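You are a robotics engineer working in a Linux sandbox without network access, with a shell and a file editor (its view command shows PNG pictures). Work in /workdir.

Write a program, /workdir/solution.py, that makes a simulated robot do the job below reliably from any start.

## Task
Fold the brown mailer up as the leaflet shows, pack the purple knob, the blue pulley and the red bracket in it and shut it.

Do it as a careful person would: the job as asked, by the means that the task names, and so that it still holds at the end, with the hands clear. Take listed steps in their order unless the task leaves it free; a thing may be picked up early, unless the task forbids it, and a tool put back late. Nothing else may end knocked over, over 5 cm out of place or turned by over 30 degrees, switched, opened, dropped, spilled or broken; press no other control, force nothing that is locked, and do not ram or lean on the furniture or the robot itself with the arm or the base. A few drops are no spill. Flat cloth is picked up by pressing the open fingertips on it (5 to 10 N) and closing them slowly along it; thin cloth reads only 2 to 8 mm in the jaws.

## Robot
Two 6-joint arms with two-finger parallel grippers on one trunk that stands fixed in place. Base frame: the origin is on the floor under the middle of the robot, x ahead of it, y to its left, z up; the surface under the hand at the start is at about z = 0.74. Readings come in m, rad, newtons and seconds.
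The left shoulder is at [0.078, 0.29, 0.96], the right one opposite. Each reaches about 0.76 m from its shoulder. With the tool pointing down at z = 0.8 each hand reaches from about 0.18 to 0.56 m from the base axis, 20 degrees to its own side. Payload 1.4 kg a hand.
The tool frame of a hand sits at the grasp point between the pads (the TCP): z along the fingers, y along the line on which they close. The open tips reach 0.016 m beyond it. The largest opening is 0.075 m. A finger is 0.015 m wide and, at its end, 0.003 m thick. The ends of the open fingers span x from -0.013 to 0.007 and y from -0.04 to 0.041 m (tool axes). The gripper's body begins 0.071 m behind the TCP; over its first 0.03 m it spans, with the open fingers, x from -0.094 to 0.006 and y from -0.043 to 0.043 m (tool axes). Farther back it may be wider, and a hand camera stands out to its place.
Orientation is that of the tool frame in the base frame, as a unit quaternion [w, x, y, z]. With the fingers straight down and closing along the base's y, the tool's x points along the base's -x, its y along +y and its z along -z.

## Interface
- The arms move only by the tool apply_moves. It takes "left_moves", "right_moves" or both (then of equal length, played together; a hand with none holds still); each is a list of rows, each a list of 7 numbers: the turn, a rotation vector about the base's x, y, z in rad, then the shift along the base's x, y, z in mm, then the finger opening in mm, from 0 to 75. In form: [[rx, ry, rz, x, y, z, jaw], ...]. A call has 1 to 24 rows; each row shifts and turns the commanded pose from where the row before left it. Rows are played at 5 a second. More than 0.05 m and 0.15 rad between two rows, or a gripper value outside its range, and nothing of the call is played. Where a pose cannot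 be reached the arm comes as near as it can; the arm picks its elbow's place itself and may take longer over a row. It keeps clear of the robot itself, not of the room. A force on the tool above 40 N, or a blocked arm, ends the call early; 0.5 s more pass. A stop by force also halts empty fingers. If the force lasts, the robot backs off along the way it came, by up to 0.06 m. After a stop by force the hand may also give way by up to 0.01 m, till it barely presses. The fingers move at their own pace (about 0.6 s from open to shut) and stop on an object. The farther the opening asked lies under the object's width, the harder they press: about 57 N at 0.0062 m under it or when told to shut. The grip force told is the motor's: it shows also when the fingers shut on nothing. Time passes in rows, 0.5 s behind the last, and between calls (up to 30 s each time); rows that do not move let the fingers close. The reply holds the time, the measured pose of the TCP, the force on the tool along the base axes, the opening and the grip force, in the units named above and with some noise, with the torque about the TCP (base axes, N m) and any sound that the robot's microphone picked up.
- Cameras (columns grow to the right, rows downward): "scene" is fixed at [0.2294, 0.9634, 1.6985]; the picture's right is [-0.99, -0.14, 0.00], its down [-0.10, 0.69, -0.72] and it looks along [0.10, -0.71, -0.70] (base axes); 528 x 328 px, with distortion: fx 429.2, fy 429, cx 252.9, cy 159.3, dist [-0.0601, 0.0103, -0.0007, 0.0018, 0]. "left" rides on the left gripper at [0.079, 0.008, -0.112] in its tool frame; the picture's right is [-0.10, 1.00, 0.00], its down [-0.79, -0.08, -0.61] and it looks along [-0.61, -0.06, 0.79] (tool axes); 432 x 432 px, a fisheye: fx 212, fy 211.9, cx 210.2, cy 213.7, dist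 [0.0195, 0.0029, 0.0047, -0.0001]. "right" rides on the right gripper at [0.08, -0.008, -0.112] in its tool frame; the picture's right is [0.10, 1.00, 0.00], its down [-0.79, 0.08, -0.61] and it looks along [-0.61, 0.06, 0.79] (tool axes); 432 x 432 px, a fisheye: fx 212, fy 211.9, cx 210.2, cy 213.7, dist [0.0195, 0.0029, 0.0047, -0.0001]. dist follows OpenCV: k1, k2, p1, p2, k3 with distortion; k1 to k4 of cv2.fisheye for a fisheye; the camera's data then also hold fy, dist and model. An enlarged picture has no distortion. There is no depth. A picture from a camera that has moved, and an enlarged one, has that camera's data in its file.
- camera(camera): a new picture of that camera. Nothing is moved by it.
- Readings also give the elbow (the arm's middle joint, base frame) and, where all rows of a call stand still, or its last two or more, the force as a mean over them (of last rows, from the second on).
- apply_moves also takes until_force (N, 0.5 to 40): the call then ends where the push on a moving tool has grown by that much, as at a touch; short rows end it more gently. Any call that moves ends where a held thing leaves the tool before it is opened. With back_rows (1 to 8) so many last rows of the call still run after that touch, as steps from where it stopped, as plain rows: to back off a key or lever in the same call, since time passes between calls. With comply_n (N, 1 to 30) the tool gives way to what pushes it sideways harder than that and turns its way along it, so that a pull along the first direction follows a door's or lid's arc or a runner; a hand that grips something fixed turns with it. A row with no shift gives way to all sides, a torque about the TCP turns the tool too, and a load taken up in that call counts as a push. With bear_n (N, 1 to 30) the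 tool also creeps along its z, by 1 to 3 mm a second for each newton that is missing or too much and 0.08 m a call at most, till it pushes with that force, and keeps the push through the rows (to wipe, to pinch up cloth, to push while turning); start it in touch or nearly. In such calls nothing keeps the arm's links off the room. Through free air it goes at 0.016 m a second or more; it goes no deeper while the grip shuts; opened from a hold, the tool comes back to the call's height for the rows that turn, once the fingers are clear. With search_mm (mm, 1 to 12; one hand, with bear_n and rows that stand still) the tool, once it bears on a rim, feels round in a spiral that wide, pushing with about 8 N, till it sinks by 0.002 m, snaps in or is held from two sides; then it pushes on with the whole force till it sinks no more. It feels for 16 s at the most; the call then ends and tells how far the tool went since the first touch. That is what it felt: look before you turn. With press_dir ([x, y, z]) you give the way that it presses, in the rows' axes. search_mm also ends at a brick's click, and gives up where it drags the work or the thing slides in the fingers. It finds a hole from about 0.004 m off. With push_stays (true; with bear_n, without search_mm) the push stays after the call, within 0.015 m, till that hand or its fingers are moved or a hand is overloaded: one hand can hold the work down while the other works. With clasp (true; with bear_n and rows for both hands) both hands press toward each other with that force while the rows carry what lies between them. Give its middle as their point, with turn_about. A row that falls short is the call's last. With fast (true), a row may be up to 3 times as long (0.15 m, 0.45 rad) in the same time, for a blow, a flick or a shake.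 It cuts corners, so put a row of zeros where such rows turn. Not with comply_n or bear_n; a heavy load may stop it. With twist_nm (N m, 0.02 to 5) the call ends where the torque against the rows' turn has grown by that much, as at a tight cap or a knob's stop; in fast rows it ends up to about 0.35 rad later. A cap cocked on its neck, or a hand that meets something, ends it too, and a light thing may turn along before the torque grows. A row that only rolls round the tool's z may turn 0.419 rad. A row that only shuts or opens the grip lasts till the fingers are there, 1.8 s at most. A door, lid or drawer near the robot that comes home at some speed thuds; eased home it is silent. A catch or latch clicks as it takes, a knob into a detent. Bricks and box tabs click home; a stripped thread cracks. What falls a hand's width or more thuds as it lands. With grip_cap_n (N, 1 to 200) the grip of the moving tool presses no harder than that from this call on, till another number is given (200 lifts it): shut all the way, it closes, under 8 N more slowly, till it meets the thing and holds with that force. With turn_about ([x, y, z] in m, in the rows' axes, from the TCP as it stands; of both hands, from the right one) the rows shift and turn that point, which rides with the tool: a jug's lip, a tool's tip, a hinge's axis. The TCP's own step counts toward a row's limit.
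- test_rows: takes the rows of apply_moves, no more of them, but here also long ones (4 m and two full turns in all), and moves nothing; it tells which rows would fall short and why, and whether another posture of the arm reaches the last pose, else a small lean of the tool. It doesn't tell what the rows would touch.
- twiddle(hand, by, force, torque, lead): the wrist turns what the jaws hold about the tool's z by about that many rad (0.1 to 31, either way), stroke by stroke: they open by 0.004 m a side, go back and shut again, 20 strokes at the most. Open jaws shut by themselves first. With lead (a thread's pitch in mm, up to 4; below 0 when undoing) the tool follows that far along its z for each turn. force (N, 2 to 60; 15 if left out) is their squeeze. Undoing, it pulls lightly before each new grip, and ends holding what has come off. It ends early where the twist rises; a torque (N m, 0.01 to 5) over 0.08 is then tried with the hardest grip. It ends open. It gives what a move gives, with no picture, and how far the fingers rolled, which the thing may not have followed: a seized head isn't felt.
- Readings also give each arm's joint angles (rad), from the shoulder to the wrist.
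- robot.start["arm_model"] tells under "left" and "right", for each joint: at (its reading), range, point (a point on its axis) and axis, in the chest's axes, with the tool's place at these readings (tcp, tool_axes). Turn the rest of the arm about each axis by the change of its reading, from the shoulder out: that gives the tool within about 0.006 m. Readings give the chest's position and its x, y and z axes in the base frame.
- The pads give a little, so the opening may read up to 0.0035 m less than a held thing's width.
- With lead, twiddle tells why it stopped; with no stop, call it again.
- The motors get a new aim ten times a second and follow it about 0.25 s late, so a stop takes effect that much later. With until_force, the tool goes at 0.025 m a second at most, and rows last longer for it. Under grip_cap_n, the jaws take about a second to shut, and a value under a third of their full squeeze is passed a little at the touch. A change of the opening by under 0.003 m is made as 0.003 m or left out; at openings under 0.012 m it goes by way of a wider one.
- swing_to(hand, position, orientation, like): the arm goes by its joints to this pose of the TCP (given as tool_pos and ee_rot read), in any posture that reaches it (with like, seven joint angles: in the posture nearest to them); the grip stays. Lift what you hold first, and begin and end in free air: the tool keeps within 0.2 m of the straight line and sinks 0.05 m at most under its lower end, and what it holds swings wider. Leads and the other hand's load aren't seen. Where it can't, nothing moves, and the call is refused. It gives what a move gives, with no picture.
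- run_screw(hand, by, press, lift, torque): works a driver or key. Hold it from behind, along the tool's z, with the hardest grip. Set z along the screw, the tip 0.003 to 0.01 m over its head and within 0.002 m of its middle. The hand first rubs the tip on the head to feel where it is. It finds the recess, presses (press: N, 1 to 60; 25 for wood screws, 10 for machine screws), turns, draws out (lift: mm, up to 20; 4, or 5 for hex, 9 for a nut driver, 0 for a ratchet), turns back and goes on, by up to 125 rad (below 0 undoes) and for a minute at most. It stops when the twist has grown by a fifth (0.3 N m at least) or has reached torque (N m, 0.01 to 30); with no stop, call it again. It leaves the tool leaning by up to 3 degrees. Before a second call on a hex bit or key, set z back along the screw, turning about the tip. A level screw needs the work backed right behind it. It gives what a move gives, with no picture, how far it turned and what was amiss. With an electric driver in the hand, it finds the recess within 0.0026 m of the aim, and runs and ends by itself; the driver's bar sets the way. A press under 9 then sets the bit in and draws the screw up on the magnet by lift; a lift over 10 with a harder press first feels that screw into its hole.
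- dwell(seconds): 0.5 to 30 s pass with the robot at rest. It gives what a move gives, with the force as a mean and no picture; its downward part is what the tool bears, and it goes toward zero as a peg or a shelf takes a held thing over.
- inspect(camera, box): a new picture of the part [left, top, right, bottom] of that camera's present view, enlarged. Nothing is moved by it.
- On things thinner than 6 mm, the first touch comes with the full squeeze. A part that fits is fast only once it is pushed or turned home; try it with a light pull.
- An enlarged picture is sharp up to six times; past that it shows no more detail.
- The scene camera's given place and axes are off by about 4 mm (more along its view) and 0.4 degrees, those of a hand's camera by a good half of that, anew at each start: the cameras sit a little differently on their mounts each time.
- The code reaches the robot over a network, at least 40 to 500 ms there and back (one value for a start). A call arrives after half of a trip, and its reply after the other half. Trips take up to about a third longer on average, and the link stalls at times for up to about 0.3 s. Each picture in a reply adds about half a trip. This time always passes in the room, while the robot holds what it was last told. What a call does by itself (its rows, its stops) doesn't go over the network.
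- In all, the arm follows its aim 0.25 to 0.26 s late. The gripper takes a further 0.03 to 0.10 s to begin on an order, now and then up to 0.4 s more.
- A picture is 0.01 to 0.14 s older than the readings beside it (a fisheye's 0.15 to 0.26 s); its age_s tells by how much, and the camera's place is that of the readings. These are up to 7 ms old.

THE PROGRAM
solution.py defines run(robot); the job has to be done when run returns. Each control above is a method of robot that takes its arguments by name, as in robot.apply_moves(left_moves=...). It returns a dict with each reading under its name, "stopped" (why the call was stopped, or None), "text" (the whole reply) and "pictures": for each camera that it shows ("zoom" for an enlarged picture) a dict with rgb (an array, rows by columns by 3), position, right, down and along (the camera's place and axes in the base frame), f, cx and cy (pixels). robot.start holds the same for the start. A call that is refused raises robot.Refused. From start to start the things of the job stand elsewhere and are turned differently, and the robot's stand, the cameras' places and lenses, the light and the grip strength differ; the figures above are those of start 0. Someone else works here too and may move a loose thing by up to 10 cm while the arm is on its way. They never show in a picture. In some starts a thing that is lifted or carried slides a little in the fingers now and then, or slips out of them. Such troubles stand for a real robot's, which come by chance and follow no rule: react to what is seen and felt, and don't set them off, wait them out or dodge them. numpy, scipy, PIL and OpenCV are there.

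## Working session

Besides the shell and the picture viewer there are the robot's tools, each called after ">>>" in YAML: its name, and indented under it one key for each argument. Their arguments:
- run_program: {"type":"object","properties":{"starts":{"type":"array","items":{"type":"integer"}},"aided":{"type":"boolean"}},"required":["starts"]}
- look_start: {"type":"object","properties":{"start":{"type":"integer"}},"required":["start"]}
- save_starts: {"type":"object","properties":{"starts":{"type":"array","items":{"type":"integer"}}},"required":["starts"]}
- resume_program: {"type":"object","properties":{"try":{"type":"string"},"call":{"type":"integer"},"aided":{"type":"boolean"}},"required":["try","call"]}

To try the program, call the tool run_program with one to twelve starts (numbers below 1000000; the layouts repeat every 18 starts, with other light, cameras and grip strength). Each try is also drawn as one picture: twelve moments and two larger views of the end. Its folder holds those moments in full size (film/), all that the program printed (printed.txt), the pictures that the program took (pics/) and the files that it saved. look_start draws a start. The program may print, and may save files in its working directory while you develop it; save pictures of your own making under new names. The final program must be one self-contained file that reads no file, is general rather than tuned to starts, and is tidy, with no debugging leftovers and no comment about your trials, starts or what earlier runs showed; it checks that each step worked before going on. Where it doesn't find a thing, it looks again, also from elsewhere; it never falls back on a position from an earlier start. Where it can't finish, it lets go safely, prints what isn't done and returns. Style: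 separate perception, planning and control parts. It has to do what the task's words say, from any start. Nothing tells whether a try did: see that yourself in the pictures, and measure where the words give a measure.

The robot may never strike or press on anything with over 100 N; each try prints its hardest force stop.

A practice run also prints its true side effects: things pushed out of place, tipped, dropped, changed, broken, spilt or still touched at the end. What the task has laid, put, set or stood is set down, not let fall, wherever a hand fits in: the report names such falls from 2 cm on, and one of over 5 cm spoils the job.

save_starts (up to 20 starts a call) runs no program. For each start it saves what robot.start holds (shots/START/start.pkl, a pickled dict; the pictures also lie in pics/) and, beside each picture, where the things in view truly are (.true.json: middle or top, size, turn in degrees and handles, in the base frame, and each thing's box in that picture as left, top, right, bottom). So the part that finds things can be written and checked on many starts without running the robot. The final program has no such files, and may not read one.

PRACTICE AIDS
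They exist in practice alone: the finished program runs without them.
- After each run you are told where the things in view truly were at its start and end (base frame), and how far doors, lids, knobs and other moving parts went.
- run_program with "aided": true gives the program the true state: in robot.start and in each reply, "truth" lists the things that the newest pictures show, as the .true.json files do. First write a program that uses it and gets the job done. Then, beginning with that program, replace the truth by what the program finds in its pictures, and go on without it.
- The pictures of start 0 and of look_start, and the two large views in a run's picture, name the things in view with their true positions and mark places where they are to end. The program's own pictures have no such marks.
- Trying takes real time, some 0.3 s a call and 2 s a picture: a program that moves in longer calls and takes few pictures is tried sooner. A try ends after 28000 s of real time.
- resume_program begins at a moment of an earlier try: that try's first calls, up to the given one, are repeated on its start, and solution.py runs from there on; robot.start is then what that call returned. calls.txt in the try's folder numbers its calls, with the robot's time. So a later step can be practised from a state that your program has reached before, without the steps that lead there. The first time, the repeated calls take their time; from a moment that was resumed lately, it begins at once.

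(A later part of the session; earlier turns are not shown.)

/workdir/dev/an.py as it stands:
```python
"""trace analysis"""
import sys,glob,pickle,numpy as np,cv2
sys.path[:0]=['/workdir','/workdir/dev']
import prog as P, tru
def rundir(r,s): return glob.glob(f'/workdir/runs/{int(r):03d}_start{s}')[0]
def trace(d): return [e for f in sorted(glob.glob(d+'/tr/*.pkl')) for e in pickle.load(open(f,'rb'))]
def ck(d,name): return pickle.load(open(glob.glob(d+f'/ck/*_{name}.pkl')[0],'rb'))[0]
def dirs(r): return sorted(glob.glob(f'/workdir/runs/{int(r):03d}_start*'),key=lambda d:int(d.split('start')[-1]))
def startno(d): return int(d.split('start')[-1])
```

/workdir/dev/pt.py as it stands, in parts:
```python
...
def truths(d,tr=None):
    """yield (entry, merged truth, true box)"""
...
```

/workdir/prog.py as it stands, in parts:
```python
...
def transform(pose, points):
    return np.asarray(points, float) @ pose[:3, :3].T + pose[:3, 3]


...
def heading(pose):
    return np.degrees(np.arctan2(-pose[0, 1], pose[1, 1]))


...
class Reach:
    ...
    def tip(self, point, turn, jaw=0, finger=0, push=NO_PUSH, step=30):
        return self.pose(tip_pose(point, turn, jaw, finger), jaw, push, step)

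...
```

```bash
cd /workdir; for s in 22 26 35 25 29 33 24 30; do echo == $s; python3 dev/pt.py 67 $s 0 300 F,B,L,w,wR | grep -A4 "LOOK square_walls" | head -5 | cut -c1-200; done
```

```text
== 22
166 239s LOOK square_walls:1869 T(398,27,-1) d[2,8,0,0,0,0] F91/80 B90 L2 w0 wR7 oR37/15 fit 157 0.93
168 245s raise_straight_flap:1766 T(398,27,-1) d[2,8,0,0,0,0] F91/80 B89 L2 w0 wR7 oR21/15 |L e3,-1,0 r0 w2.3 |R e2,-3,-2 r1 w0.0
170 249s raise_straight_flap:1767 T(398,27,-1) d[2,8,0,0,0,0] F91/80 B79/90 L0 w0 wR14/9 oR83/90 tR6/0 iR6/0 |L e3,-1,0 r0 w2.3 |R e0,0,2 r1 w0.0
172 251s raise_straight_flap:1769 T(398,27,-1) d[2,8,0,0,0,0] F91/80 B81/90 L0 w0 wR14/9 oR90 tR75/90 iR16/0 beR99/89 |L e3,-1,0 r0 w2.3 |R e-1,2,-2 r1 w64.0
174 254s roll:1790 T(398,27,-1) d[2,8,0,0,0,0] F91/80 B82/90 L0 w0 wR14/9 tR69/90 iR83/60 beR89 |L e3,-1,0 r0 w2.3 |R e2,0,3 r0 w30.4
== 26
181 299s LOOK square_walls:1869 T(399,39,1) d[7,-4,0,0,0,0] F90/81 B89 L2 w0 wR3 feR93/78 beR80/102 fit 174 0.96
183 306s raise_straight_flap:1766 T(399,38,1) d[6,-4,0,0,0,0] F90/81 B89 L2 w0 wR3 oR24/16 |L e4,-1,0 r0 w2.4 |R e1,-1,0 r1 w0.0
185 310s raise_straight_flap:1767 T(399,38,1) d[6,-4,0,0,0,0] F90/81 B84/88 L1 w0 wR3 oR85/90 tR7/0 iR6/0 beR89/102 |L e4,-1,0 r0 w2.4 |R e0,1,1 r0 w0.0
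187 313s raise_straight_flap:1769 T(399,38,1) d[6,-4,0,0,0,0] F90/81 B84/88 L1 w0 wR3 oR90 tR79/90 iR13/0 |L e4,-1,0 r0 w2.4 |R e-1,0,-3 r1 w64.4
189 316s roll:1790 T(399,38,1) d[6,-4,0,0,0,0] F90/81 B86 L1 w0 wR3 tR98/90 iR49/60 |L e4,-1,0 r1 w2.4 |R e1,-1,3 r0 w30.4
== 35
168 288s LOOK square_walls:1869 T(418,-101,-0) d[13,4,0,0,0,1] F91 B89 L-0 w10 wR0 fe95/90 fit 159 0.95
170 294s raise_straight_flap:1766 T(418,-101,-0) d[13,3,0,0,0,0] F91 B89 L-0 w10 wR0 o22/14 |L e-4,3,-2 r1 w0.0 |R e4,0,0 r0 w2.5
172 298s raise_straight_flap:1767 T(418,-101,-0) d[13,3,0,0,0,0] F91 B80/90 L-0 w19/9 wR0 o84/90 t6/0 i5/0 |L e0,1,2 r0 w0.0 |R e4,0,0 r0 w2.5
174 301s raise_straight_flap:1769 T(419,-101,-0) d[13,3,0,0,0,0] F91 B81/90 L-0 w19/9 wR0 o90 t73/90 i18/0 be94/90 |L e-2,0,0 r1 w64.7 |R e4,0,0 r0 w2.5
176 304s roll:1790 T(418,-101,-0) d[13,3,0,0,0,0] F91 B84/90 L-0 w19/9 wR0 t86/90 i63/60 |L e1,2,7 r1 w28.6 |R e4,0,0 r0 w2.5
== 25
181 264s LOOK square_walls:1869 T(411,-90,-0) d[0,8,0,0,0,0] F91/79 B88 L2 w6 wR0 fe97/91 fit 172 0.96
183 270s raise_straight_flap:1766 T(410,-90,-0) d[0,8,0,0,0,0] F91/79 B88 L2 w6 wR0 o20/15 |L e-6,3,-5 r1 w0.0 |R e5,1,0 r1 w2.4
185 273s raise_straight_flap:1767 T(411,-90,-0) d[0,7,0,0,0,0] F91/79 B88 L1 w6 wR0 o83/90 t7/0 i6/0 be89 |L e-3,0,-1 r0 w0.0 |R e5,1,0 r1 w2.4
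187 276s raise_straight_flap:1769 T(411,-90,-0) d[0,7,0,0,0,0] F91/79 B88 L1 w6 wR0 o89 t86/90 i12/0 |L e-4,1,-5 r1 w64.3 |R e5,1,0 r1 w2.4
189 279s roll:1790 T(411,-90,-0) d[0,7,0,0,0,0] F91/79 B88 L1 w6 wR0 t98/90 i51/60 fe91 |L e-2,0,4 r0 w30.0 |R e5,1,0 r1 w2.4
== 29
205 304s LOOK square_walls:1869 T(402,-85,1) d[-1,0,0,0,0,0] F91/87 B88 L1 w3 wR0 fe96/90 fit 188 0.97
207 311s raise_straight_flap:1766 T(402,-85,1) d[-1,0,0,0,0,0] F91/87 B88 L1 w3 wR0 o22/15 |L e-2,1,-3 r1 w0.0 |R e4,0,0 r0 w2.7
209 315s raise_straight_flap:1767 T(402,-85,1) d[-1,0,0,0,0,0] F91/87 B88 L0 w3 wR0 o85/90 t7/0 i6/0 |L e-1,-1,0 r0 w0.0 |R e4,0,0 r0 w2.7
211 318s raise_straight_flap:1769 T(402,-85,1) d[-1,0,0,0,0,0] F91/87 B88 L0 w3 wR0 o90 t81/90 i12/0 |L e-2,1,-3 r1 w64.5 |R e4,0,0 r0 w2.7
213 320s roll:1790 T(402,-85,1) d[-1,0,0,0,0,0] F91/87 B88 L0 w3 wR0 t98/90 i51/60 fe91 |L e0,2,5 r0 w28.6 |R e4,0,0 r0 w2.7
== 33
201 300s LOOK square_walls:1869 T(412,146,-1) d[9,6,0,0,0,0] F91/111 B90 L2 w0 wR-0 fit 167 0.93
203 305s raise_straight_flap:1766 T(412,146,-1) d[9,6,0,0,0,0] F91/111 B89 L2 w0 wR-0 oR21/17 |L e3,-1,0 r0 w2.4 |R e-4,-4,-3 r1 w0.0
205 309s raise_straight_flap:1767 T(412,146,-1) d[9,6,0,0,0,0] F91/111 B89 L1 w0 wR-0 oR83/90 tR7/0 iR6/0 |L e3,-1,0 r0 w2.4 |R e-2,0,0 r1 w0.0
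207 311s raise_straight_flap:1769 T(412,146,-1) d[9,6,0,0,0,0] F91/111 B89 L1 w0 wR-0 oR88 tR83/90 iR12/0 beR89 |L e3,-1,0 r0 w2.4 |R e-3,-1,-4 r1 w63.8
209 314s roll:1790 T(412,146,-1) d[9,6,0,0,0,0] F91/111 B89 L1 w0 wR-0 tR98/90 iR48/60 |L e3,-1,0 r0 w2.4 |R e0,0,6 r0 w30.4
== 24
200 289s LOOK square_walls:1869 T(401,75,-1) d[-2,11,0,0,0,0] F91/80 B91 L0 w0 wR-0 fit 172 0.98
202 295s raise_straight_flap:1766 T(401,75,-2) d[-2,11,0,0,0,0] F91/80 B91 L0 w0 wR-0 oR22/17 |L e4,-1,0 r1 w2.4 |R e-5,-2,-2 r1 w0.0
204 298s raise_straight_flap:1767 T(401,75,-1) d[-2,11,0,0,0,0] F91/80 B90 L1 w0 wR-0 oR86/90 tR6/0 iR5/0 |L e4,-1,0 r1 w2.4 |R e-1,1,0 r0 w0.0
206 301s raise_straight_flap:1769 T(401,75,-2) d[-2,11,0,0,0,0] F91/80 B91 L0 w0 wR-0 oR90 tR83/90 iR12/0 |L e4,-1,0 r1 w2.4 |R e-3,0,-4 r1 w64.2
208 304s roll:1790 T(401,75,-1) d[-2,12,0,0,0,0] F91/80 B91 L0 w0 wR-0 tR98/90 iR54/60 |L e5,-1,0 r1 w2.4 |R e0,-2,5 r1 w27.9
== 30
184 269s LOOK square_walls:1869 T(405,-62,2) d[3,-1,0,0,0,0] F91/81 B90 L0 w-1 wR0 fit 171 0.95
186 275s raise_straight_flap:1766 T(405,-62,2) d[3,-1,0,0,0,0] F91/81 B90 L0 w-1 wR0 o22/15 |L e1,0,0 r1 w0.0 |R e4,1,0 r1 w2.4
188 279s raise_straight_flap:1767 T(405,-62,2) d[3,-1,0,0,0,0] F91/81 B90 L1 w-1 wR0 o86/90 t7/0 i6/0 |L e1,-2,-1 r0 w0.0 |R e4,1,0 r1 w2.4
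190 281s raise_straight_flap:1769 T(405,-62,2) d[3,-1,0,0,0,0] F91/81 B90 L0 w-1 wR0 o90 t84/90 i12/0 |L e-2,1,-3 r1 w64.8 |R e4,1,0 r1 w2.4
192 283s roll:1790 T(405,-62,2) d[3,-1,0,0,0,0] F91/81 B90 L0 w-1 wR0 t98/90 i53/60 |L e1,1,4 r1 w29.6 |R e4,1,0 r1 w2.4
```

```bash
cd /workdir; sed -n 1,129p src/5_planning.py; sed -n 162,360p src/5_planning.py
```

```text
# ======================================================================================
# Planning
# ======================================================================================

PAD_MIDDLE = np.array([-1.5, 0, TIP])


def attitude(yaw, lean_u=0, lean_v=0):
    """The tool pointing down with the blade's back at this yaw, its body then leaned toward u and v."""
    return rotation(np.radians([-lean_v, lean_u, 0])) @ rot_z(yaw) @ TOOL_DOWN


def square_attitude(yaw, lean_u=0, lean_v=0):
    """Like attitude, but at a yaw of 90 the pads stay parallel to the creases that run along v."""
    return rot_y(lean_u) @ rot_x(-lean_v) @ rot_z(yaw) @ TOOL_DOWN


def tip_pose(point, turn, jaw=0, finger=0):
    """The tool with one fingertip (0: the middle of both) over a point, its lowest corner at the point's height."""
    tip = PAD_MIDDLE + [0, finger * jaw / 2, 0]
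    sides = (tip[1], tip[1] + 2.5 * finger) if finger else (-jaw / 2 - 2.5, jaw / 2 + 2.5)
    place = point - turn @ tip
    place[2] = point[2] - min((turn @ [x, y, TIP])[2] for x in (-7, 4) for y in sides)
    return make_pose(turn, place)


def behind(panel, folds, spot, turn, jaw=0, finger=0, gap=0):
    """The tool whose finger touches a panel's outer face, with the fingertip over a spot of the panel."""
    frame = panel_pose(panel, folds)
    tool = make_pose(turn, transform(frame, [*spot, 0]) - turn @ (PAD_MIDDLE + [0, finger * jaw / 2, 0]))
    points = transform(inverse(frame) @ tool, finger_points(jaw, finger))
    depth = points[in_polygon(points, PANELS[panel].outline), 2].max()
    return shift(*(-(depth + gap) * frame[:3, 2])) @ tool


def tilt(angle):
    """The box frame with its front raised about the back crease."""
    return turn_about((BACK_U, 0, CARD / 2), (0, 1, 0), angle)


def viewing(camera, target):
    """The tool whose camera stands at one point and sees another, clear of its own fingers."""
    line = np.subtract(target, camera)
    lean = np.degrees(np.arctan2(np.hypot(line[0], line[1]), -line[2])) - 8
    turn = rot_z(np.degrees(np.arctan2(line[1], line[0]))) @ attitude(0, -lean)
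    return make_pose(turn, camera - turn @ [79, 0, -112])


class Reach:
    """Makes aims for one hand from poses in a frame, as the left hand sees it."""

    def __init__(self, hand, frame):
        self.mirror = np.eye(4) if hand.side > 0 else MIRROR
        self.frame = frame @ self.mirror

    def vector(self, vector):
        return self.frame[:3, :3] @ np.asarray(vector, float)

    def local(self, pose):
        return inverse(self.frame) @ pose @ self.mirror

    def pose(self, tool, jaw=0, push=NO_PUSH, step=14):
        return Aim(self.frame @ tool @ self.mirror, jaw, self.vector(push), step)

    def tip(self, point, turn, jaw=0, finger=0, push=NO_PUSH, step=30):
        return self.pose(tip_pose(point, turn, jaw, finger), jaw, push, step)

    def beside(self, aim, offset, step=30):
        return Aim(shift(*self.vector(offset)) @ aim.pose, aim.jaw, step=step)


class WingGrip:
    """The poses of a hand that pinches the lid's wing and so steers the lid and the back wall.

    The pads turn on the card as the wall comes up: 'twist' is the tool's turn about them.
    """

    PAD = np.array([-3, 0, 5.0])

    def __init__(self, hand):
        self.hand = hand
        self.along, self.aside = 182.0, 0.0

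    def tool(self, back, wing, twist, lid=0):
        turn = rot_x(-90) @ rot_y(twist) @ TOOL_DOWN
        grip = make_pose(turn, [self.along, 120, CARD / 2] - turn @ self.PAD)
        return shift(y=self.aside) @ panel_pose("wing", {"back": back, "lid": lid, "wing": wing}) @ grip

    def aim(self, frame, back, wing, twist, lid=0, push=NO_PUSH, jaw=0, step=14):
        return Reach(self.hand, frame).pose(self.tool(back, wing, twist, lid), jaw, push, step)

    def pry(self, frame, v, z, push=NO_PUSH, step=30):
        """The outer finger's pad at the flat wing's edge."""
        return Reach(self.hand, frame).tip((197, v, z), attitude(0, -18, 8), 46, 1, push, step)

    def fork(self, frame, v, z, push=NO_PUSH, step=8):
        """The open jaws round the wing's raised edge; the place is that of the lower fingertip."""
        turn = self.tool(0, 35, self.first_twist(frame))[:3, :3]
        return Reach(self.hand, frame).pose(make_pose(turn, [185, v, z] - turn @ (PAD_MIDDLE + [0, 25, 0])), 50, push, step)

    def pinch(self, frame):
        return self.aim(frame, 0, 35, self.first_twist(frame))

    def raising(self, room, frames, back, wing=None, lid=0):
        """The aims for this angle of the back wall in each frame, with one twist that the arm can keep in all."""
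        wing = np.interp(back, [20, 45, 60, 75, 98], [35, 30, 25, 18, 10]) if wing is None else wing
        wanted = np.interp(back, [20, 45, 55, 75, 98], [-14, -5, 10, 18, 22])
        best, best_merit = None, -np.inf
        for twist in sorted(range(-35, 51, 5), key=lambda option: abs(option - wanted)):
            if 10 - 0.4 * abs(twist - wanted) > best_merit:
                aims = [self.aim(frame, back, wing, twist, lid) for frame in frames]
                merit = min(room.margin(self.hand, aims), 10) - 0.4 * abs(twist - wanted)
                if merit > best_merit:
                    best, best_merit = aims, merit
        return best

    def first_twist(self, frame):
        """The wrist cannot point the fingers back at the robot."""
        return -14 + np.clip(self.hand.side * heading(frame) + 5, -20, 0)

    def refit(self, frame, back, wing):
        """Takes over where the pads truly sit, given the folds that the hand was sent to make."""
        true = transform(Reach(self.hand, frame).local(self.hand.tool()), self.PAD)
        planned = transform(self.tool(back, wing, 0), self.PAD)
        radii = [np.hypot(point[0] - BACK_U, point[2] - CARD / 2) for point in (true, planned)]
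        self.along += np.clip(radii[0] - radii[1], -6, 6)
        self.aside += np.clip(true[1] - planned[1], -12, 12)


            low = points[points[:, 2] < max(60, points[:, 2].min() + 1)]
            jaw = float(np.clip(jaw + (99.7 + gap - low[:, 1].min()) / cosd(lean_v), 0, 74))
    return tool, jaw


def cage_pose(back, lid, tuck, lean_u, depth, jaw=None):
    """The tool with one fingertip on the tuck flap, so far from its crease, and the other finger on the lid."""
    folds = {"back": back, "lid": lid, "tuck": tuck}
    turn = square_attitude(-90, lean_u, 26)
    across = turn[:, 1] * np.sign(turn[0, 1])
    fingertip = transform(panel_pose("tuck", folds), [TUCK_U + depth, -10, 0])
    if jaw is None:
        frame = panel_pose("lid", folds)
        to_corner = transform(frame, [240, -10, 0]) - fingertip
        jaw = float(np.clip(max(to_corner @ frame[:3, 2] / (across @ frame[:3, 2]), to_corner @ across), 8, 74))
    return make_pose(turn, fingertip + across * jaw / 2 - turn @ PAD_MIDDLE), jaw


def pressing(hand, frame, u, v, turn, force):
    """The aims above a spot of the mailer, close over it, on it and pressing it; the attitude is in base axes."""
    reach = Reach(hand, shift(*transform(Reach(hand, frame).frame, (u, v, 0))))
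    return [reach.tip((0, 0, 30), turn), reach.tip((0, 0, 9), turn, step=11), reach.tip((0, 0, CARD), turn, step=3.5),
            reach.tip((0, 0, CARD), turn, push=down(force))]


def pressing_lid(hand, frame):
    return pressing(hand, frame, 165, 24, attitude(0, -18, 22), 19)


def pressing_floor(hand, frame):
    """The way of holding the floor down that fits between the trunk and the rising lid."""
    return pressing(hand, frame, max(-30, 268 - frame[0, 3]), 0, attitude(-90, -12, 30), 13)


def highest_back(helper, frame):
    """How far the back wall can rise before the lid meets the motor that stands out of the helper's wrist."""
    _, points, axes = helper.kinematics.chain(helper.joints)
    u, _, z = transform(inverse(frame) @ helper.arm.base, points[4] + np.outer((46, -46), axes[4])).T
    to_motor = np.degrees(np.arctan2(z, u - BACK_U)).min()
    return 92 if to_motor > 95 else to_motor - 13


@dataclass(frozen=True)
class Grasp:
    """How a hand stands on a part: its yaw in base axes and its lean toward its camera."""
    hand: Hand
    yaw: float
    lean: float

    def aim(self, place, height, jaw=0, push=NO_PUSH, step=30):
        turn = rot_z(self.yaw) @ attitude(0, -self.lean)
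        return Aim(tip_pose(np.r_[place[:2], TABLE + height], turn), jaw, np.array(push), step)

    def way_from(self, start, place, height, jaw=0, step=30):
        """The aims that lead over a place, turning the way round that the wrist can go."""
        halfway = replace(self, yaw=(heading(start.pose) + self.yaw) / 2)
        return [halfway.aim((transform(start.pose, PAD_MIDDLE) + np.r_[place[:2], 0]) / 2, height, jaw, step=step),
                self.aim(place, height, jaw, step=step)]


class Room:
    """What the arms keep clear of: the trunk, all that is not bare mat, loose parts and the open box."""

    TRUNK_FRONT, TRUNK_TOP = 160, 850
    BOX_BLOCKS = (((0, 0, 0), (66, 102, 62)), ((72, 0, 0), (24, 138, 235)))
    PACKING_LEAN, OPENING, HOVER = 28, 64, 105

    def __init__(self, mat, parts=(), box=None):
        self.mat, self.parts, self.box = mat, list(parts), box

    def clearance(self, points):
        height, on_mat = points[:, 2] - TABLE, self.mat.depth(points)
        gaps = [np.maximum(on_mat, height - np.clip(70 - 0.8 * on_mat, 70, 150)),
                np.linalg.norm(np.maximum(points[:, ::2] - [self.TRUNK_FRONT, self.TRUNK_TOP], 0), axis=1) - 30]
        gaps += [np.maximum(np.linalg.norm(points[:, :2] - part[:2, 3], axis=1) - PART_RADIUS, height - PART_HEIGHT)
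                 for part in self.parts]
        if self.box is not None:
            local = transform(inverse(self.box), points)
            gaps += [(np.abs(local - middle) - half).max(1) for middle, half in self.BOX_BLOCKS]
        return np.min(gaps, 0)

    def margin(self, hand, aims):
        """The least room in mm that the arm has at these aims; a degree to a joint's limit counts as 3 mm."""
        joints, margins = np.radians([20, 20, 90, 40, 90, 0]), []
        low, high = hand.kinematics.limits.T
        for aim in aims:
            joints, miss, lean = hand.arm.solve(aim.pose, joints)
            spare = np.degrees(np.minimum(joints - low, high - joints) - Arm.LIMIT_MARGIN).min()
            axes = hand.kinematics.chain(joints)[1]
            margins += [3 * (spare - lean) - 20 * miss, self.clearance(transform(aim.pose, hand_points(aim.jaw))).min(),
                        self.clearance(np.linspace(axes[2], axes[3], 6)).min() - 35]
        return min(margins)

    def best_grasp(self, hand, place, yaws, leans=(28, 14, 38, 0)):
        """The grasp nearest to the one that packing needs that has room enough, and its margin."""
        def awkwardness(grasp):
            return 0.3 * abs(grasp.lean - self.PACKING_LEAN) + 0.04 * abs(grasp.yaw)

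        best, best_margin, best_merit = None, 0, -np.inf
        for grasp in sorted((Grasp(hand, yaw, lean) for yaw in yaws for lean in leans), key=awkwardness):
            if 16 - awkwardness(grasp) <= best_merit:
                break
            aims = [grasp.aim(place, height, self.OPENING) for height in (2, self.HOVER)]
            if self.box is not None:
                aims += [aims[1].towards(beside_box(hand, self.box), share) for share in (0.3, 0.6)]
            margin = self.margin(hand, aims)
            if min(margin, 16) - awkwardness(grasp) > best_merit:
                best, best_margin, best_merit = grasp, margin, min(margin, 16) - awkwardness(grasp)
        return best, best_margin

    def carrying_height(self, start, end):
        way = np.c_[np.linspace(start[:2], end[:2], 12), np.full(12, TABLE + 40)]
        return 40 if self.mat.depth(way).min() > 35 else 100


def beside_box(hand, frame, jaw=0):
    return Reach(hand, frame).tip((-25, 245, Room.HOVER), attitude(0, -Room.PACKING_LEAN), jaw)


ANY_YAW = range(-100, 101, 20)


def grip_yaws(part, pose):
    if part.grip_yaws is None:
        return ANY_YAW
    return [(heading(pose) + yaw + 180) % 360 - 180 for yaw in part.grip_yaws]


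class Layout:
    """Which hand leads, where the mailer lies for each side and for packing, and where the parts can wait."""

    FOLDING_X, PACKING_X = 395, 372
    FLAPS = prism([(u, side * v) for u, v in ((-120, 152), (-58, 222), (58, 222), (120, 152)) for side in (1, -1)], 0, 0)
    HAND_ROOM = prism(itertools.product((-130, 120), (0, 275)), 0, 0)

    def __init__(self, hands, mat, start):
        self.hands, self.mat, self.start, self.blank = hands, mat, start, TableMap()
        for polygon in OUTLINE.polygons(Box(start)):
            self.blank.mark_hull(polygon)
        self.leader, self.follower = max(itertools.permutations(hands), key=lambda pair: self.lead_margin(*pair, start))
        self.first, self.second = (self.folding_place(hand) for hand in (self.leader, self.follower))
        self.packing = on_table(self.PACKING_X, np.clip((self.first + self.second)[1, 3] / 2, -50, 50))
        self.busy = TableMap()
        for before, after in ((start, self.first), (self.first, self.second), (self.second, self.packing)):
            for share in np.linspace(0.1, 1, 10):
                self.busy.mark_hull(transform(blend(before, after, share), self.FLAPS))
        for hand, place in ((self.leader, self.first), (self.follower, self.second)):
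            self.busy.mark_hull(transform(Reach(hand, place).frame, self.HAND_ROOM))
        points = np.vstack([transform(aim.pose, hand_points(aim.jaw)) for aim in self.wing_aims(self.leader, start)])
        self.busy.mark_hull(points[points[:, 2] < TABLE + PART_HEIGHT + 10])

    @staticmethod
    def wing_aims(hand, start):
        grip = WingGrip(hand)
        return [grip.pry(start, 146, 0), grip.fork(start, 150, 30), grip.fork(start, 143, 2), grip.pinch(start),
                grip.aim(start, 75, 18, 20)]

    def lead_margin(self, hand, helper, start):
        room = Room(self.mat)
        return min(room.margin(hand, self.wing_aims(hand, start)),
                   room.margin(helper, pressing_lid(helper, start)[:1] + pressing_floor(helper, start)[:2]) + 10)

    def folding_place(self, hand):
        """Near the robot's middle, with bare mat under both flaps and under the hand that folds one."""
        needed = np.array([(u, hand.side * v) for u in range(-90, 91, 15) for v in range(-240, 351, 10)])

        def cost(y):
            return np.mean(self.mat.depth(needed + (self.FOLDING_X, y)) < 5) + (y / 1000) ** 2

        return on_table(self.FOLDING_X, min(range(-140, 141, 5), key=cost))

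    def hand_for(self, pose):
        return self.hands[int(pose[1, 3] < self.packing[1, 3])]

    def in_the_way(self, part, pose):
        later = Room(self.mat, box=self.packing)
        return (self.busy.depth(pose[:3, 3]) > -PART_RADIUS
                or later.best_grasp(self.hand_for(pose), pose[:3, 3], grip_yaws(part, pose))[1] < 0)

    def waiting_place(self, grasp, origin, others):
        """A free place near by, out of the way, where the part can be taken again; and how to set it down there."""
        hand, spots = grasp.hand, TableMap.CELLS[::2, ::2].reshape(-1, 2)
        reach = np.linalg.norm(spots - hand.kinematics.points[0, :2], axis=1)
        spots = spots[(reach < 590) & (spots[:, 0] > 210) & (hand.side * (spots[:, 1] - self.packing[1, 3]) > 170)]
        free = np.min([self.mat.depth(spots), -self.busy.depth(spots), -self.blank.depth(spots)]
                      + [np.linalg.norm(spots - other[:2, 3], axis=1) - 45 for other in others], 0) - PART_RADIUS
        merits = np.minimum(free, 15) - np.linalg.norm(spots - origin[:2], axis=1) / 40
        later, options = Room(self.mat, others, self.packing), []
        for index in np.argsort(-merits)[:40]:
            setting, margin = later.best_grasp(hand, spots[index], ANY_YAW, (grasp.lean,))
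            options.append((min(margin, free[index]), spots[index], setting))
            if options[-1][0] > 10:
                break
        return max(options, key=lambda option: option[0])[1:]
```

```bash
cd /workdir; for s in 22 35 25 26 24 30 21; do echo == $s; python3 dev/pt.py 67 $s 0 200 B,L,w,wR | grep -A3 "fold_front" | tail -5 | cut -c1-200; done; cat src/6_bench.py | sed -n 1,125p
```

```text
== 22
120 165s fold_front:1643 T(397,28,-1) d[2,8,0,0,0,-1] B86 L-1/-5 w0 wR-11/0 |L e2,-1,-4 r1 w2.3 |R e2,-1,0 r0 w2.1
122 168s fold_front:1644 T(397,29,-1) d[2,9,0,0,0,-1] B83 L-1/-5 w0 wR5/0 |L e2,-1,-4 r1 w2.3 |R e-3,-3,-7 r2 w30.2
   # 122 STEP folding the front wall True
122 168s folding the front wall T(397,29,-1) d[2,9,0,0,0,-1] B83 L-1/-5 w0 wR5/0
124 170s hold_mailer:1835 T(397,29,-0) d[2,9,0,0,0,0] B83 L-1/-5 w0 wR5/0 |L e2,-1,-4 r1 w2.3 |R e1,-1,1 r1 w30.2
== 35
122 204s fold_front:1643 T(413,-101,-0) d[18,4,1,0,0,0] B87 L-1/-4 w-9/0 wR0 |L e5,3,2 r2 w2.1 |R e8,-1,7 r2 w2.5
124 206s fold_front:1644 T(414,-101,-0) d[19,4,1,0,0,0] B85 L-1/-4 w8/0 wR0 |L e-1,2,-1 r0 w30.0 |R e8,0,7 r2 w2.5
   # 124 STEP folding the front wall True
124 206s folding the front wall T(414,-101,-0) d[19,4,1,0,0,0] B85 L-1/-4 w8/0 wR0
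126 209s hold_mailer:1835 T(414,-101,-0) d[19,4,1,0,0,0] B85 L-1/-4 w8/0 wR0 |L e-1,1,-1 r0 w30.0 |R e8,0,7 r2 w2.5
== 25
135 189s fold_front:1643 T(401,-92,-0) d[6,8,1,0,0,0] B87 L-1 w-10/0 wR0 |L e5,1,3 r2 w1.9 |R e8,1,6 r1 w2.4
137 191s fold_front:1644 T(401,-92,-0) d[6,8,1,0,0,0] B86 L-1 w5/0 wR0 |L e-2,2,0 r0 w30.0 |R e8,1,6 r2 w2.4
   # 137 STEP folding the front wall True
137 191s folding the front wall T(401,-92,-0) d[6,8,1,0,0,0] B86 L-1 w5/0 wR0
139 194s hold_mailer:1835 T(402,-92,-0) d[7,8,1,0,0,0] B86 L-1 w5/0 wR0 |L e-2,1,0 r0 w30.0 |R e8,1,6 r2 w2.4
== 26
135 216s fold_front:1643 T(403,23,-1) d[8,-2,1,-1,0,-1] B85 L-0/-4 w0 wR-11/0 |L e3,-2,0 r2 w2.4 |R e3,-2,0 r1 w2.1
137 219s fold_front:1644 T(403,23,-1) d[8,-2,1,-1,0,-1] B84 L-1/-4 w0 wR2 |L e3,-2,0 r2 w2.4 |R e1,-2,1 r0 w30.1
   # 137 STEP folding the front wall True
137 219s folding the front wall T(403,23,-1) d[8,-2,1,-1,0,-1] B84 L-1/-4 w0 wR2
139 222s hold_mailer:1835 T(403,23,-1) d[8,-2,1,-1,0,-1] B84 L-0/-4 w0 wR2 |L e3,-2,0 r2 w2.4 |R e0,0,1 r0 w30.1
== 24
154 212s fold_front:1643 T(396,77,-2) d[1,12,0,0,0,-2] B85 L0 w0 wR-11/0 |L e6,2,0 r3 w2.4 |R e3,-2,1 r2 w2.2
156 215s fold_front:1644 T(396,77,-2) d[1,12,0,0,0,-2] B84 L0 w0 wR-2 |L e6,2,0 r3 w2.4 |R e0,0,1 r0 w30.1
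   # 156 STEP folding the front wall True
156 215s folding the front wall T(396,77,-2) d[1,12,0,0,0,-2] B84 L0 w0 wR-2
158 217s hold_mailer:1835 T(397,77,-2) d[2,12,0,0,0,-2] B84 L0 w0 wR-2 |L e6,2,0 r3 w2.4 |R e-2,1,0 r0 w30.1
== 30
138 196s fold_front:1643 T(401,-63,2) d[6,-3,0,0,0,2] B84 L1 w-11/0 wR0 beR-19/-29 |L e4,2,1 r2 w2.0 |R e6,0,1 r2 w2.4
140 199s fold_front:1644 T(401,-63,1) d[6,-3,0,0,0,1] B84 L1 w-2 wR0 |L e-1,0,0 r0 w30.0 |R e6,0,1 r2 w2.4
   # 140 STEP folding the front wall True
140 199s folding the front wall T(401,-63,1) d[6,-3,0,0,0,1] B84 L1 w-2 wR0
142 201s hold_mailer:1835 T(401,-63,1) d[6,-3,0,0,0,1] B84 L1 w-2 wR0 |L e-2,2,-2 r1 w30.0 |R e6,0,1 r2 w2.4
== 21
120 177s fold_front:1643 T(402,25,-2) d[7,0,0,0,0,-2] B85 L-0 w0 wR-11/0 |L e6,-1,1 r3 w2.4 |R e2,-1,-1 r1 w2.2
122 179s fold_front:1644 T(403,25,-2) d[8,0,0,0,0,-2] B85 L-0 w0 wR-2 |L e6,-1,1 r2 w2.4 |R e2,0,0 r1 w30.0
   # 122 STEP folding the front wall True
122 179s folding the front wall T(403,25,-2) d[8,0,0,0,0,-2] B85 L-0 w0 wR-2
124 182s hold_mailer:1835 T(403,25,-2) d[8,0,0,0,0,-2] B85 L-0 w0 wR-2 |L e6,-1,1 r2 w2.4 |R e-1,-1,-1 r0 w30.0
# ======================================================================================
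# The bench: looking and moving with a belief of where things are
# ======================================================================================

LOOKOUT = viewing((-110, 260, 260), (20, 0, 80))
PAST_WING = viewing((-120, 50, 300), (30, 75, 90))
ONE_CARD = (1.3, 4.0)
DOUBLE_WALL = (6.5, 10.5)


class Bench:
    """The robot at its work, and what it believes of the mailer and the parts."""

    def __init__(self, robot):
        self.driver = Driver(robot)
        self.hands = self.driver.hands
        self.box = Box(on_table(325, 50))
        self.parts = {}
        self.mat = TableMap()
        self.unsure, self.settled = set(), set()

    def other(self, hand):
        return self.hands[hand.side > 0]

    def reach(self, hand):
        return Reach(hand, self.box.pose)

    def move(self, aims, wait=0, pose=None, grip=FULL_GRIP, **folds):
        """Moves the hands; the mailer is expected to take this pose and these folds."""
        self.unsure.update(folds)
        self.driver.move(aims, wait, grip)
        self.expect(pose, **folds)

    def expect(self, pose=None, **folds):
        self.box = Box(self.box.pose if pose is None else pose, {**self.box.folds, **folds})
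        self.unsure.update(folds)

    def settle(self, **folds):
        """These creases are locked and need no more looking at."""
        self.expect(**folds)
        self.settled.update(folds)

    def expect_rest(self):
        """With no hand on the card, no crease stays folded past a right angle."""
        self.expect(**{crease: min(angle, 90) for crease, angle in self.box.folds.items() if crease not in self.settled})

    def confirm_hold(self, hand, thing, widths):
        if not widths[0] < hand.width < widths[1]:
            raise Setback(f"the {hand.name} hand missed the {thing}: it closed to {hand.width:.1f} mm")
        hand.hold = Hold(thing, hand.width, hand.tool()[2, 3] if thing in self.parts else None)

    def release(self, hand, jaw=30, distance=60):
        hand.hold = None
        opened = hand.aim.eased().but(jaw=jaw)
        self.move({hand: [hand.aim.eased(), opened, opened, opened.backed_off(distance)]})

    def withdraw(self):
        """Lowers what the hands hold to the table, lets go and draws both hands back."""
        def drop(hand):
            if hand.hold is None:
                return 0
            if hand.hold.height:
                return hand.aim.pose[2, 3] - hand.hold.height
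            return min(transform(self.box.pose, (u, 0, 0))[2] for u in (-BACK_U, BACK_U)) - TABLE

        lowered = {hand: Aim(shift(z=-max(0, drop(hand))) @ hand.aim.pose, hand.aim.jaw, step=10) for hand in self.hands}
        opened = {hand: aim.but(jaw=np.clip(hand.width + 12, 30, 75)) for hand, aim in lowered.items()}
        holders = [hand for hand in self.hands if hand.hold]
        for hand in holders:
            hand.hold = None
        for group in ([hand for hand in self.hands if hand not in holders], holders):
            if group:
                self.move({hand: [lowered[hand], opened[hand], opened[hand], opened[hand].backed_off(70)] for hand in group})

    def look(self, hands, spread=ON_TABLE):
        """Takes pictures from where these hands are and fits the mailer to them."""
        pictures = [self.driver.picture(hand) for hand in hands]
        guess = self.box.placed(laid_flat(self.box.pose)) if spread == ON_TABLE else self.box
        creases = [crease for crease in PANELS if crease in guess.folds and crease not in self.settled]
        sighting = refit_box(pictures, guess, spread, creases, [crease for crease in creases if crease in self.unsure])
        if not convincing(sighting):
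            raise Setback("the mailer is not to be made out")
        self.box, self.unsure = sighting.box, set()
        if spread == ON_TABLE:
            self.box = self.box.placed(laid_flat(self.box.pose))
        return pictures

    def look_out(self, hands, view=LOOKOUT):
        """Looks at the mailer from above its sides."""
        self.move({hand: [Reach(hand, laid_flat(self.box.pose)).pose(view, hand.aim.jaw, step=40)] for hand in hands}, wait=1)
        for hand in hands:
            if hand.astray or np.linalg.norm(hand.tip_error()) > 8:
                self.driver.restate(hand)
        return self.look(hands)


class Survey:
    """Finds the flat mailer and the parts, and calibrates both arms on the mailer's outline."""

    # The TCP's place over the mailer and the tool's attitude.
    VIEWS = (((20, 120, 120), (-10, 0, 25)), ((10, 135, 110), (-90, -10, 0)), ((30, 135, 130), (-60, -8, 44)),
             ((20, 110, 130), (-30, 8, 0)), ((50, 130, 135), (0, -25, 6)), ((20, 170, 160), (80, 0, 45)))
    FIRST_REACHES = (28, 24, 20, 16, 11, 7, 5, 3, 3)

    def __init__(self, bench):
        self.bench = bench
        self.pictures = []

    def calibrate(self):
        bench, driver = self.bench, self.bench.driver
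        self.find_blank()
        x, y = bench.box.pose[:2, 3]
        centre = on_table(max(330, x + 30), np.clip(y, -60, 100))
        for hand in bench.hands:
            hand.arm.sightings.clear()
        self.pictures, misses = [], {}
        bench.move({hand: [Reach(hand, centre).pose(make_pose(TOOL_DOWN, (0, 170, 210)), 75, step=40)] for hand in bench.hands})
        for place, angles in self.VIEWS:
            bench.move({hand: [Reach(hand, centre).pose(make_pose(attitude(*angles), place), 75, step=40)] for hand in bench.hands},
                       wait=2)
            for hand in bench.hands:
                picture = driver.picture(hand)
                seen = self.sight_blank(picture, (60, 60, 16))
                if seen:
                    picture.pose = bench.box.pose @ inverse(seen.pose) @ picture.pose
```

```bash
cd /workdir; for s in 29 30 24 34; do echo == $s; cat runs/067_start$s/printed.txt | cut -c1-200 | head -30; done; cat > dev/gp.py <<'E'
"""grips of parts: gp.py RUN START..."""
import sys,numpy as np
sys.path.insert(0,'/workdir/dev')
import an,tru,pt; P=an.P
run=sys.argv[1]
for s in sys.argv[2:]:
    for e,m,tb in pt.truths(an.rundir(run,s)):
        if e['kind']=='note' and 'SETBACK' in e['text']: print('   #',e['call'],e['text'][:150])
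        if e['kind']!='move' or e['tag'].split(':')[0] not in('pick','grip','set_down','put_aside'): continue
        h=e['moved'][0]; H=e['hands'][h]; tip=P.transform(H['tool'],P.PAD_MIDDLE)
        s2=f"{s} {e['call']} {e['tag']} {h[0]} tip({tip[0]:.0f},{tip[1]:.0f},{tip[2]:.0f}) yaw{P.heading(H['tool']):.0f} lean{np.degrees(np.arccos(-H['tool'][2,2])):.0f} w{H['width']:.1f}"
        near=[(np.hypot(*(1000*np.array(m[n]['centre'][:2])-tip[:2])),n) for n in m if n in('red bracket','blue pulley','purple knob')]
        if near:
            n=min(near)[1]; t=m[n]; s2+=f" {n} {tru.fmt(1000*np.array(t['centre']))} yaw{t['yaw']:.0f}"
            if e.get('parts') and n in e['parts']: q=e['parts'][n]; s2+=f" bel({q[0,3]:.0f},{q[1,3]:.0f},{P.heading(q):.0f})"
        print(s2)
E
python3 dev/gp.py 67 29 30 24 | grep -i "bracket\|#"; cat dev/har.py
```

```text
== 29
While making room: the right hand missed the red bracket: it closed to 0.0 mm
While recovering: an arm would meet the robot or the other arm
While making room: the right hand missed the red bracket: it closed to 0.0 mm
While recovering: an arm would meet the robot or the other arm
While packing the parts: the right hand missed the red bracket: it closed to 0.0 mm
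While packing the parts: the right hand missed the red bracket: it closed to 0.0 mm
While packing the parts: the right hand missed the red bracket: it closed to 0.0 mm
Not done: packing the parts; shutting the lid
t 625.7 calls 420 cpu 23
== 30
While folding the back wall: the left hand missed the wing: it closed to 0.0 mm
While packing the parts: the right hand missed the red bracket: it closed to 0.0 mm
While packing the parts: the right hand missed the red bracket: it closed to 0.0 mm
While packing the parts: an arm would meet the robot or the other arm
Not done: packing the parts; shutting the lid
t 533.5 calls 383 cpu 24
== 24
While making room: the right hand missed the red bracket: it closed to 0.4 mm
While packing the parts: the right hand missed the red bracket: it closed to 0.0 mm
While packing the parts: the red bracket does not stay in one place
While packing the parts: the right hand missed the red bracket: it closed to 0.0 mm
Not done: packing the parts; shutting the lid
t 610.2 calls 432 cpu 23
== 34
While making room: an arm would meet the robot or the other arm
While making room: an arm would meet the robot or the other arm
While making room: an arm would meet the robot or the other arm
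Not done: making room; folding the back wall; folding the front wall; folding the first side; folding the second side; packing the parts; shutting the lid
t 122.1 calls 91 cpu 8
29 56 pick:1954 r tip(435,-293,811) yaw-45 lean28 w64.3 red bracket 425,-301,750 yaw-179 bel(437,-293,-45)
29 61 grip:1970 r tip(433,-290,743) yaw-43 lean28 w0.0 red bracket 505,-390,750 yaw167 bel(436,-290,-43)
   # 61 SETBACK Setback('the right hand missed the red bracket: it closed to 0.0 mm')
29 72 pick:1954 r tip(436,-290,812) yaw-43 lean28 w64.3 red bracket 505,-390,750 yaw167 bel(436,-290,-43)
29 75 pick:1964 r tip(438,-289,850) yaw-42 lean28 w64.3 red bracket 505,-390,750 yaw167 bel(519,-382,-58)
29 77 pick:1954 r tip(518,-383,810) yaw-58 lean28 w64.3 red bracket 505,-390,750 yaw167 bel(519,-382,-58)
   # 82 SETBACK Setback('the right hand missed the red bracket: it closed to 0.0 mm')
29 358 pick:1954 r tip(515,-379,812) yaw-56 lean28 w64.0 red bracket 554,-474,750 yaw-167 bel(518,-380,-56)
29 361 pick:1964 r tip(517,-379,847) yaw-56 lean28 w64.0 red bracket 554,-474,750 yaw-167 bel(563,-462,-34)
29 363 pick:1954 r tip(561,-461,813) yaw-34 lean28 w64.0 red bracket 554,-474,750 yaw-167 bel(563,-462,-34)
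29 368 grip:1970 r tip(561,-460,744) yaw-32 lean28 w0.0 red bracket 603,-499,750 yaw-146 bel(562,-461,-32)
   # 368 SETBACK Setback('the right hand missed the red bracket: it closed to 0.0 mm')
29 384 pick:1954 r tip(561,-461,813) yaw-32 lean28 w64.3 red bracket 603,-499,750 yaw-146 bel(562,-461,-32)
29 387 pick:1964 r tip(560,-461,840) yaw-32 lean27 w64.3 red bracket 603,-499,750 yaw-146 bel(607,-484,-13)
29 389 pick:1954 r tip(615,-488,828) yaw-13 lean40 w64.3 red bracket 603,-499,750 yaw-146 bel(607,-484,-13)
29 392 grip:1970 r tip(612,-492,761) yaw-12 lean41 w0.0 red bracket 603,-499,750 yaw-146 bel(604,-486,-12)
   # 392 SETBACK Setback('the right hand missed the red bracket: it closed to 0.0 mm')
29 406 pick:1954 r tip(604,-486,813) yaw-12 lean28 w64.0 red bracket 590,-484,750 yaw-133 bel(604,-486,-12)
29 409 pick:1964 r tip(603,-486,843) yaw-12 lean27 w64.0 red bracket 590,-484,750 yaw-133 bel(591,-470,2)
29 411 pick:1954 r tip(591,-471,813) yaw2 lean28 w64.0 red bracket 590,-484,750 yaw-133 bel(591,-470,2)
29 414 grip:1970 r tip(590,-471,744) yaw2 lean28 w0.0 red bracket 710,-492,750 yaw-125 bel(591,-472,2)
   # 414 SETBACK Setback('the right hand missed the red bracket: it closed to 0.0 mm')
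30 44 pick:1954 r tip(526,-227,810) yaw37 lean14 w64.0 red bracket 534,-237,750 yaw-96 bel(528,-226,37)
30 47 grip:1970 r tip(523,-225,744) yaw39 lean14 w36.4 red bracket 534,-235,752 yaw-96 bel(524,-224,39)
30 49 put_aside:1998 r tip(578,-240,781) yaw0 lean14 w36.4 red bracket 582,-253,790 yaw-135 bel(524,-224,39)
30 51 set_down:1978 r tip(576,-240,741) yaw-0 lean14 w36.4 red bracket 581,-253,750 yaw-135 bel(524,-224,39)
30 53 set_down:1982 r tip(579,-239,844) yaw-0 lean14 w45.6 red bracket 581,-253,750 yaw-135 bel(524,-224,39)
   # 66 SETBACK Setback('the left hand missed the wing: it closed to 0.0 mm')
30 337 pick:1954 r tip(577,-237,813) yaw0 lean28 w64.0 red bracket 581,-253,750 yaw-135 bel(579,-238,0)
30 340 grip:1970 r tip(574,-237,744) yaw-0 lean28 w0.0 red bracket 680,-247,750 yaw-174 bel(576,-239,-0)
   # 340 SETBACK Setback('the right hand missed the red bracket: it closed to 0.0 mm')
30 354 pick:1954 r tip(573,-239,813) yaw-0 lean28 w64.4 red bracket 680,-247,750 yaw-174 bel(576,-239,-0)
30 357 pick:1964 r tip(573,-238,842) yaw-0 lean28 w64.4 red bracket 680,-247,750 yaw-174 bel(689,-235,-35)
30 359 pick:1954 r tip(689,-233,821) yaw-33 lean41 w64.4 red bracket 680,-247,750 yaw-174 bel(689,-235,-35)
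30 362 grip:1970 r tip(682,-231,748) yaw-40 lean40 w0.0 red bracket 704,-288,750 yaw95 bel(683,-232,-41)
   # 362 SETBACK Setback('the right hand missed the red bracket: it closed to 0.0 mm')
   # 377 SETBACK Setback('an arm would meet the robot or the other arm')
24 56 pick:1954 r tip(504,-188,813) yaw-20 lean28 w63.6 red bracket 497,-188,750 yaw-152 bel(505,-188,-20)
24 61 grip:1970 r tip(502,-187,745) yaw-16 lean28 w0.4 red bracket 584,-225,750 yaw-146 bel(502,-188,-16)
   # 61 SETBACK Setback('the right hand missed the red bracket: it closed to 0.4 mm')
24 73 pick:1954 r tip(503,-187,813) yaw-16 lean28 w63.8 red bracket 584,-225,750 yaw-146 bel(502,-188,-16)
24 76 pick:1964 r tip(502,-188,846) yaw-16 lean28 w63.8 red bracket 584,-225,750 yaw-146 bel(586,-225,-12)
24 78 pick:1954 r tip(586,-226,813) yaw-12 lean28 w63.8 red bracket 584,-225,750 yaw-146 bel(586,-225,-12)
24 81 grip:1970 r tip(586,-225,745) yaw-9 lean28 w36.1 red bracket 583,-226,750 yaw-146 bel(587,-225,-9)
24 83 put_aside:1998 r tip(601,-220,783) yaw-0 lean28 w36.1 red bracket 600,-220,789 yaw-138 bel(587,-225,-9)
24 85 set_down:1978 r tip(597,-220,743) yaw0 lean27 w36.1 red bracket 597,-220,750 yaw-137 bel(587,-225,-9)
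24 87 set_down:1982 r tip(599,-220,847) yaw0 lean28 w45.1 red bracket 598,-220,750 yaw-138 bel(587,-225,-9)
24 353 pick:1954 r tip(599,-219,812) yaw-0 lean27 w64.2 red bracket 598,-220,750 yaw-138 bel(601,-220,-0)
24 356 grip:1970 r tip(599,-220,746) yaw-0 lean28 w0.0 red bracket 699,-218,750 yaw-143 bel(600,-221,-0)
   # 356 SETBACK Setback('the right hand missed the red bracket: it closed to 0.0 mm')
24 370 pick:1954 r tip(599,-222,814) yaw0 lean28 w63.8 red bracket 699,-218,750 yaw-143 bel(600,-221,-0)
24 373 pick:1964 r tip(597,-222,838) yaw0 lean27 w63.8 red bracket 699,-218,750 yaw-143 bel(701,-219,-9)
24 375 pick:1954 r tip(700,-218,819) yaw-8 lean34 w63.8 red bracket 699,-218,750 yaw-143 bel(701,-219,-9)
24 378 pick:1957 r tip(697,-218,839) yaw-8 lean34 w63.8 red bracket 699,-218,750 yaw-143 bel(701,-219,-9)
24 384 pick:1954 r tip(640,-223,814) yaw-0 lean38 w63.8 red bracket 699,-218,750 yaw-143 bel(639,-224,-0)
24 387 pick:1964 r tip(636,-223,839) yaw-0 lean37 w63.8 red bracket 699,-218,750 yaw-143 bel(700,-219,-9)
24 389 pick:1954 r tip(700,-219,814) yaw-8 lean34 w63.8 red bracket 699,-218,750 yaw-143 bel(700,-219,-9)
24 392 pick:1957 r tip(702,-219,864) yaw-8 lean36 w63.8 red bracket 699,-218,750 yaw-143 bel(700,-219,-9)
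   # 400 SETBACK Setback('the red bracket does not stay in one place')
24 414 pick:1954 r tip(713,-217,824) yaw-3 lean37 w63.8 red bracket 699,-218,750 yaw-143 bel(709,-218,-4)
24 417 pick:1957 r tip(708,-218,849) yaw-3 lean37 w63.8 red bracket 699,-218,750 yaw-143 bel(709,-218,-4)
24 423 pick:1954 r tip(691,-219,811) yaw-4 lean37 w62.9 red bracket 699,-218,750 yaw-143 bel(694,-218,-4)
24 426 grip:1970 r tip(706,-219,756) yaw-11 lean39 w0.0 red bracket 699,-214,750 yaw-144 bel(702,-219,-11)
   # 426 SETBACK Setback('the right hand missed the red bracket: it closed to 0.0 mm')
"""dev harness: runs prog.py's Job with a trace and checkpoints"""
import sys,os,pickle,time,traceback,numpy as np
sys.path[:0]=['/workdir','/workdir/dev']
import prog as P
TRACE=[]; S=dict(calls=0,t=0,chunk=0,truth=None,reply=None)
class Spy:
    def __init__(s,robot): s._r=robot; s.start=robot.start; s.Refused=robot.Refused
    def __getattr__(s,name):
        f=getattr(s._r,name)
        def call(**kw):
            S['calls']+=1; n=S['calls']
            if n<=S.get('upto',0):
                name0,kw0,r=pickle.load(open(f"{S['from']}/rec/{n:04d}.pkl",'rb'))
                assert name0==name,(n,name0,name)
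                for k in kw:
                    if k.endswith('_moves') and name=='apply_moves' and (np.shape(kw[k])!=np.shape(kw0.get(k)) or np.abs(np.subtract(kw[k],kw0[k])).max()>0.3): print('replay differs at',n,where())
                kw=kw0
                if isinstance(r,str): record(n,name,kw,r); raise s.Refused(r)
            else:
                try: r=f(**kw)
                except s.Refused as e: record(n,name,kw,str(e)); note(name,'REFUSED',e); raise
            record(n,name,kw,r)
            if 't' in r: S['t']=r['t']; S['reply']=r
            if 'truth' in r: S['truth']=r['truth']
            if name=='camera': TRACE.append(dict(kind='raw',call=S['calls'],camera=kw['camera'],data=r['pictures'][kw['camera']],truth=r.get('truth')))
            if name!='camera' and (r.get('stopped') or r.get('heard') or 'fall short' in r['text']):
                note(name,'stop',r.get('stopped'),'heard',r.get('heard'),r['text'][:400] if name=='test_rows' else '')
            return r
        return call
def record(n,name,kw,r):
    os.makedirs('rec',exist_ok=True)
    pickle.dump((name,kw,r if name=='camera' or isinstance(r,str) else {k:v for k,v in r.items() if k!='pictures'}),open(f'rec/{n:04d}.pkl','wb'))
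def where():
    f=sys._getframe(2)
    while f.f_code.co_name in('move','bend','release','look_out','look','_look','_move'): f=f.f_back
    return f'{f.f_code.co_name}:{f.f_lineno}'
def note(*a): TRACE.append(dict(kind='note',call=S['calls'],t=S['t'],text=' '.join(map(str,a))))
def snap(kind,tag,b,**kw):
    r=S['reply'] or {}
    TRACE.append(dict(kind=kind,tag=tag,call=S['calls'],t=S['t'],cpu=time.process_time(),box=(b.box.pose,dict(b.box.folds)),parts=dict(b.parts),truth=S['truth'],
        hands={h.name:dict(tool=h.tool(),aim=h.aim.pose,jaw=h.aim.jaw,push=h.aim.push,width=h.width,hold=h.hold and h.hold.thing,joints=h.joints,camera=h.arm.camera(h.joints),force=r.get(h.name+'_wrist_force')) for h in b.hands},**kw))
_move0,_look0=P.Bench.move,P.Bench.look
def _move(b,aims,*a,**k):
    tag=where()
    try: _move0(b,aims,*a,**k)
    finally: snap('move',tag,b,moved=[h.name for h in aims])
def _look(b,hands,*a,**k):
    tag=where(); guess=(b.box.pose,dict(b.box.folds))
    try: return _look0(b,hands,*a,**k)
    finally: snap('look',tag,b,guess=guess,eyes=[h.name for h in hands],fit=S.pop('fit',None))
_refit0=P.refit_box
def _refit(*a,**k):
    s=_refit0(*a,**k); S['fit']=(s.hits,s.agreement,a[2],{k:12 if k in a[4] else 5 for k in a[3]}); return s
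P.Bench.move,P.Bench.look,P.refit_box=_move,_look,_refit
def flush():
    if TRACE: os.makedirs('tr',exist_ok=True); pickle.dump(TRACE,open(f"tr/{S['calls']:04d}.pkl",'wb')); TRACE.clear()
def checkpoint(job,name):
    d=job.bench.driver; r=d.robot; d.robot=None; os.makedirs('ck',exist_ok=True)
    pickle.dump((job,S['calls']),open(f"ck/{S['calls']:04d}_{name}.pkl",'wb')); d.robot=r; flush()
def go(robot,ck=None,until=None,fix=None,attempts=None,at=None):
    """at=(RUN,START,CALL): replay from the last checkpoint before CALL with recorded replies, then go on live"""
    spy=Spy(robot)
    import glob,shutil
    if at:
        d=glob.glob(f'/workdir/runs/{at[0]:03d}_*start{at[1]}')[0]; S['from']=d; S['upto']=at[2]
        c=max(x for x in glob.glob(d+'/ck/*.pkl') if int(os.path.basename(x)[:4])<=at[2]); ck=c[len('/workdir/runs/'):]
        os.makedirs('ck',exist_ok=True); shutil.copy(c,'ck/')
    if ck:
        job,S['calls']=pickle.load(open(glob.glob(f'/workdir/runs/{ck}*')[0],'rb')); job.bench.driver.robot=spy
        if fix: fix(job)
    else: job=P.Job(spy)
    if attempts: P.Job.ATTEMPTS=attempts
    attempt0,recover0=P.Job.attempt,P.Job.recover
    class Halt(Exception): pass
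    def attempt(self,name,step):
        ok=attempt0(self,name,step); note('STEP',name,ok); snap('step',name,self.bench)
        if ok:
            self.done+=1; checkpoint(self,step.__name__); self.done-=1
        if step.__name__==until: raise Halt
        return ok
    def recover(self):
        note('SETBACK',repr(sys.exc_info()[1])); flush(); return recover0(self)
    P.Job.attempt,P.Job.recover=attempt,recover
    try: job.run()
    except Halt: pass
    except Exception: note('CRASH',traceback.format_exc()); print(traceback.format_exc()[-500:])
    finally: flush(); print('t',S['t'],'calls',S['calls'],'cpu',round(time.process_time()))
```

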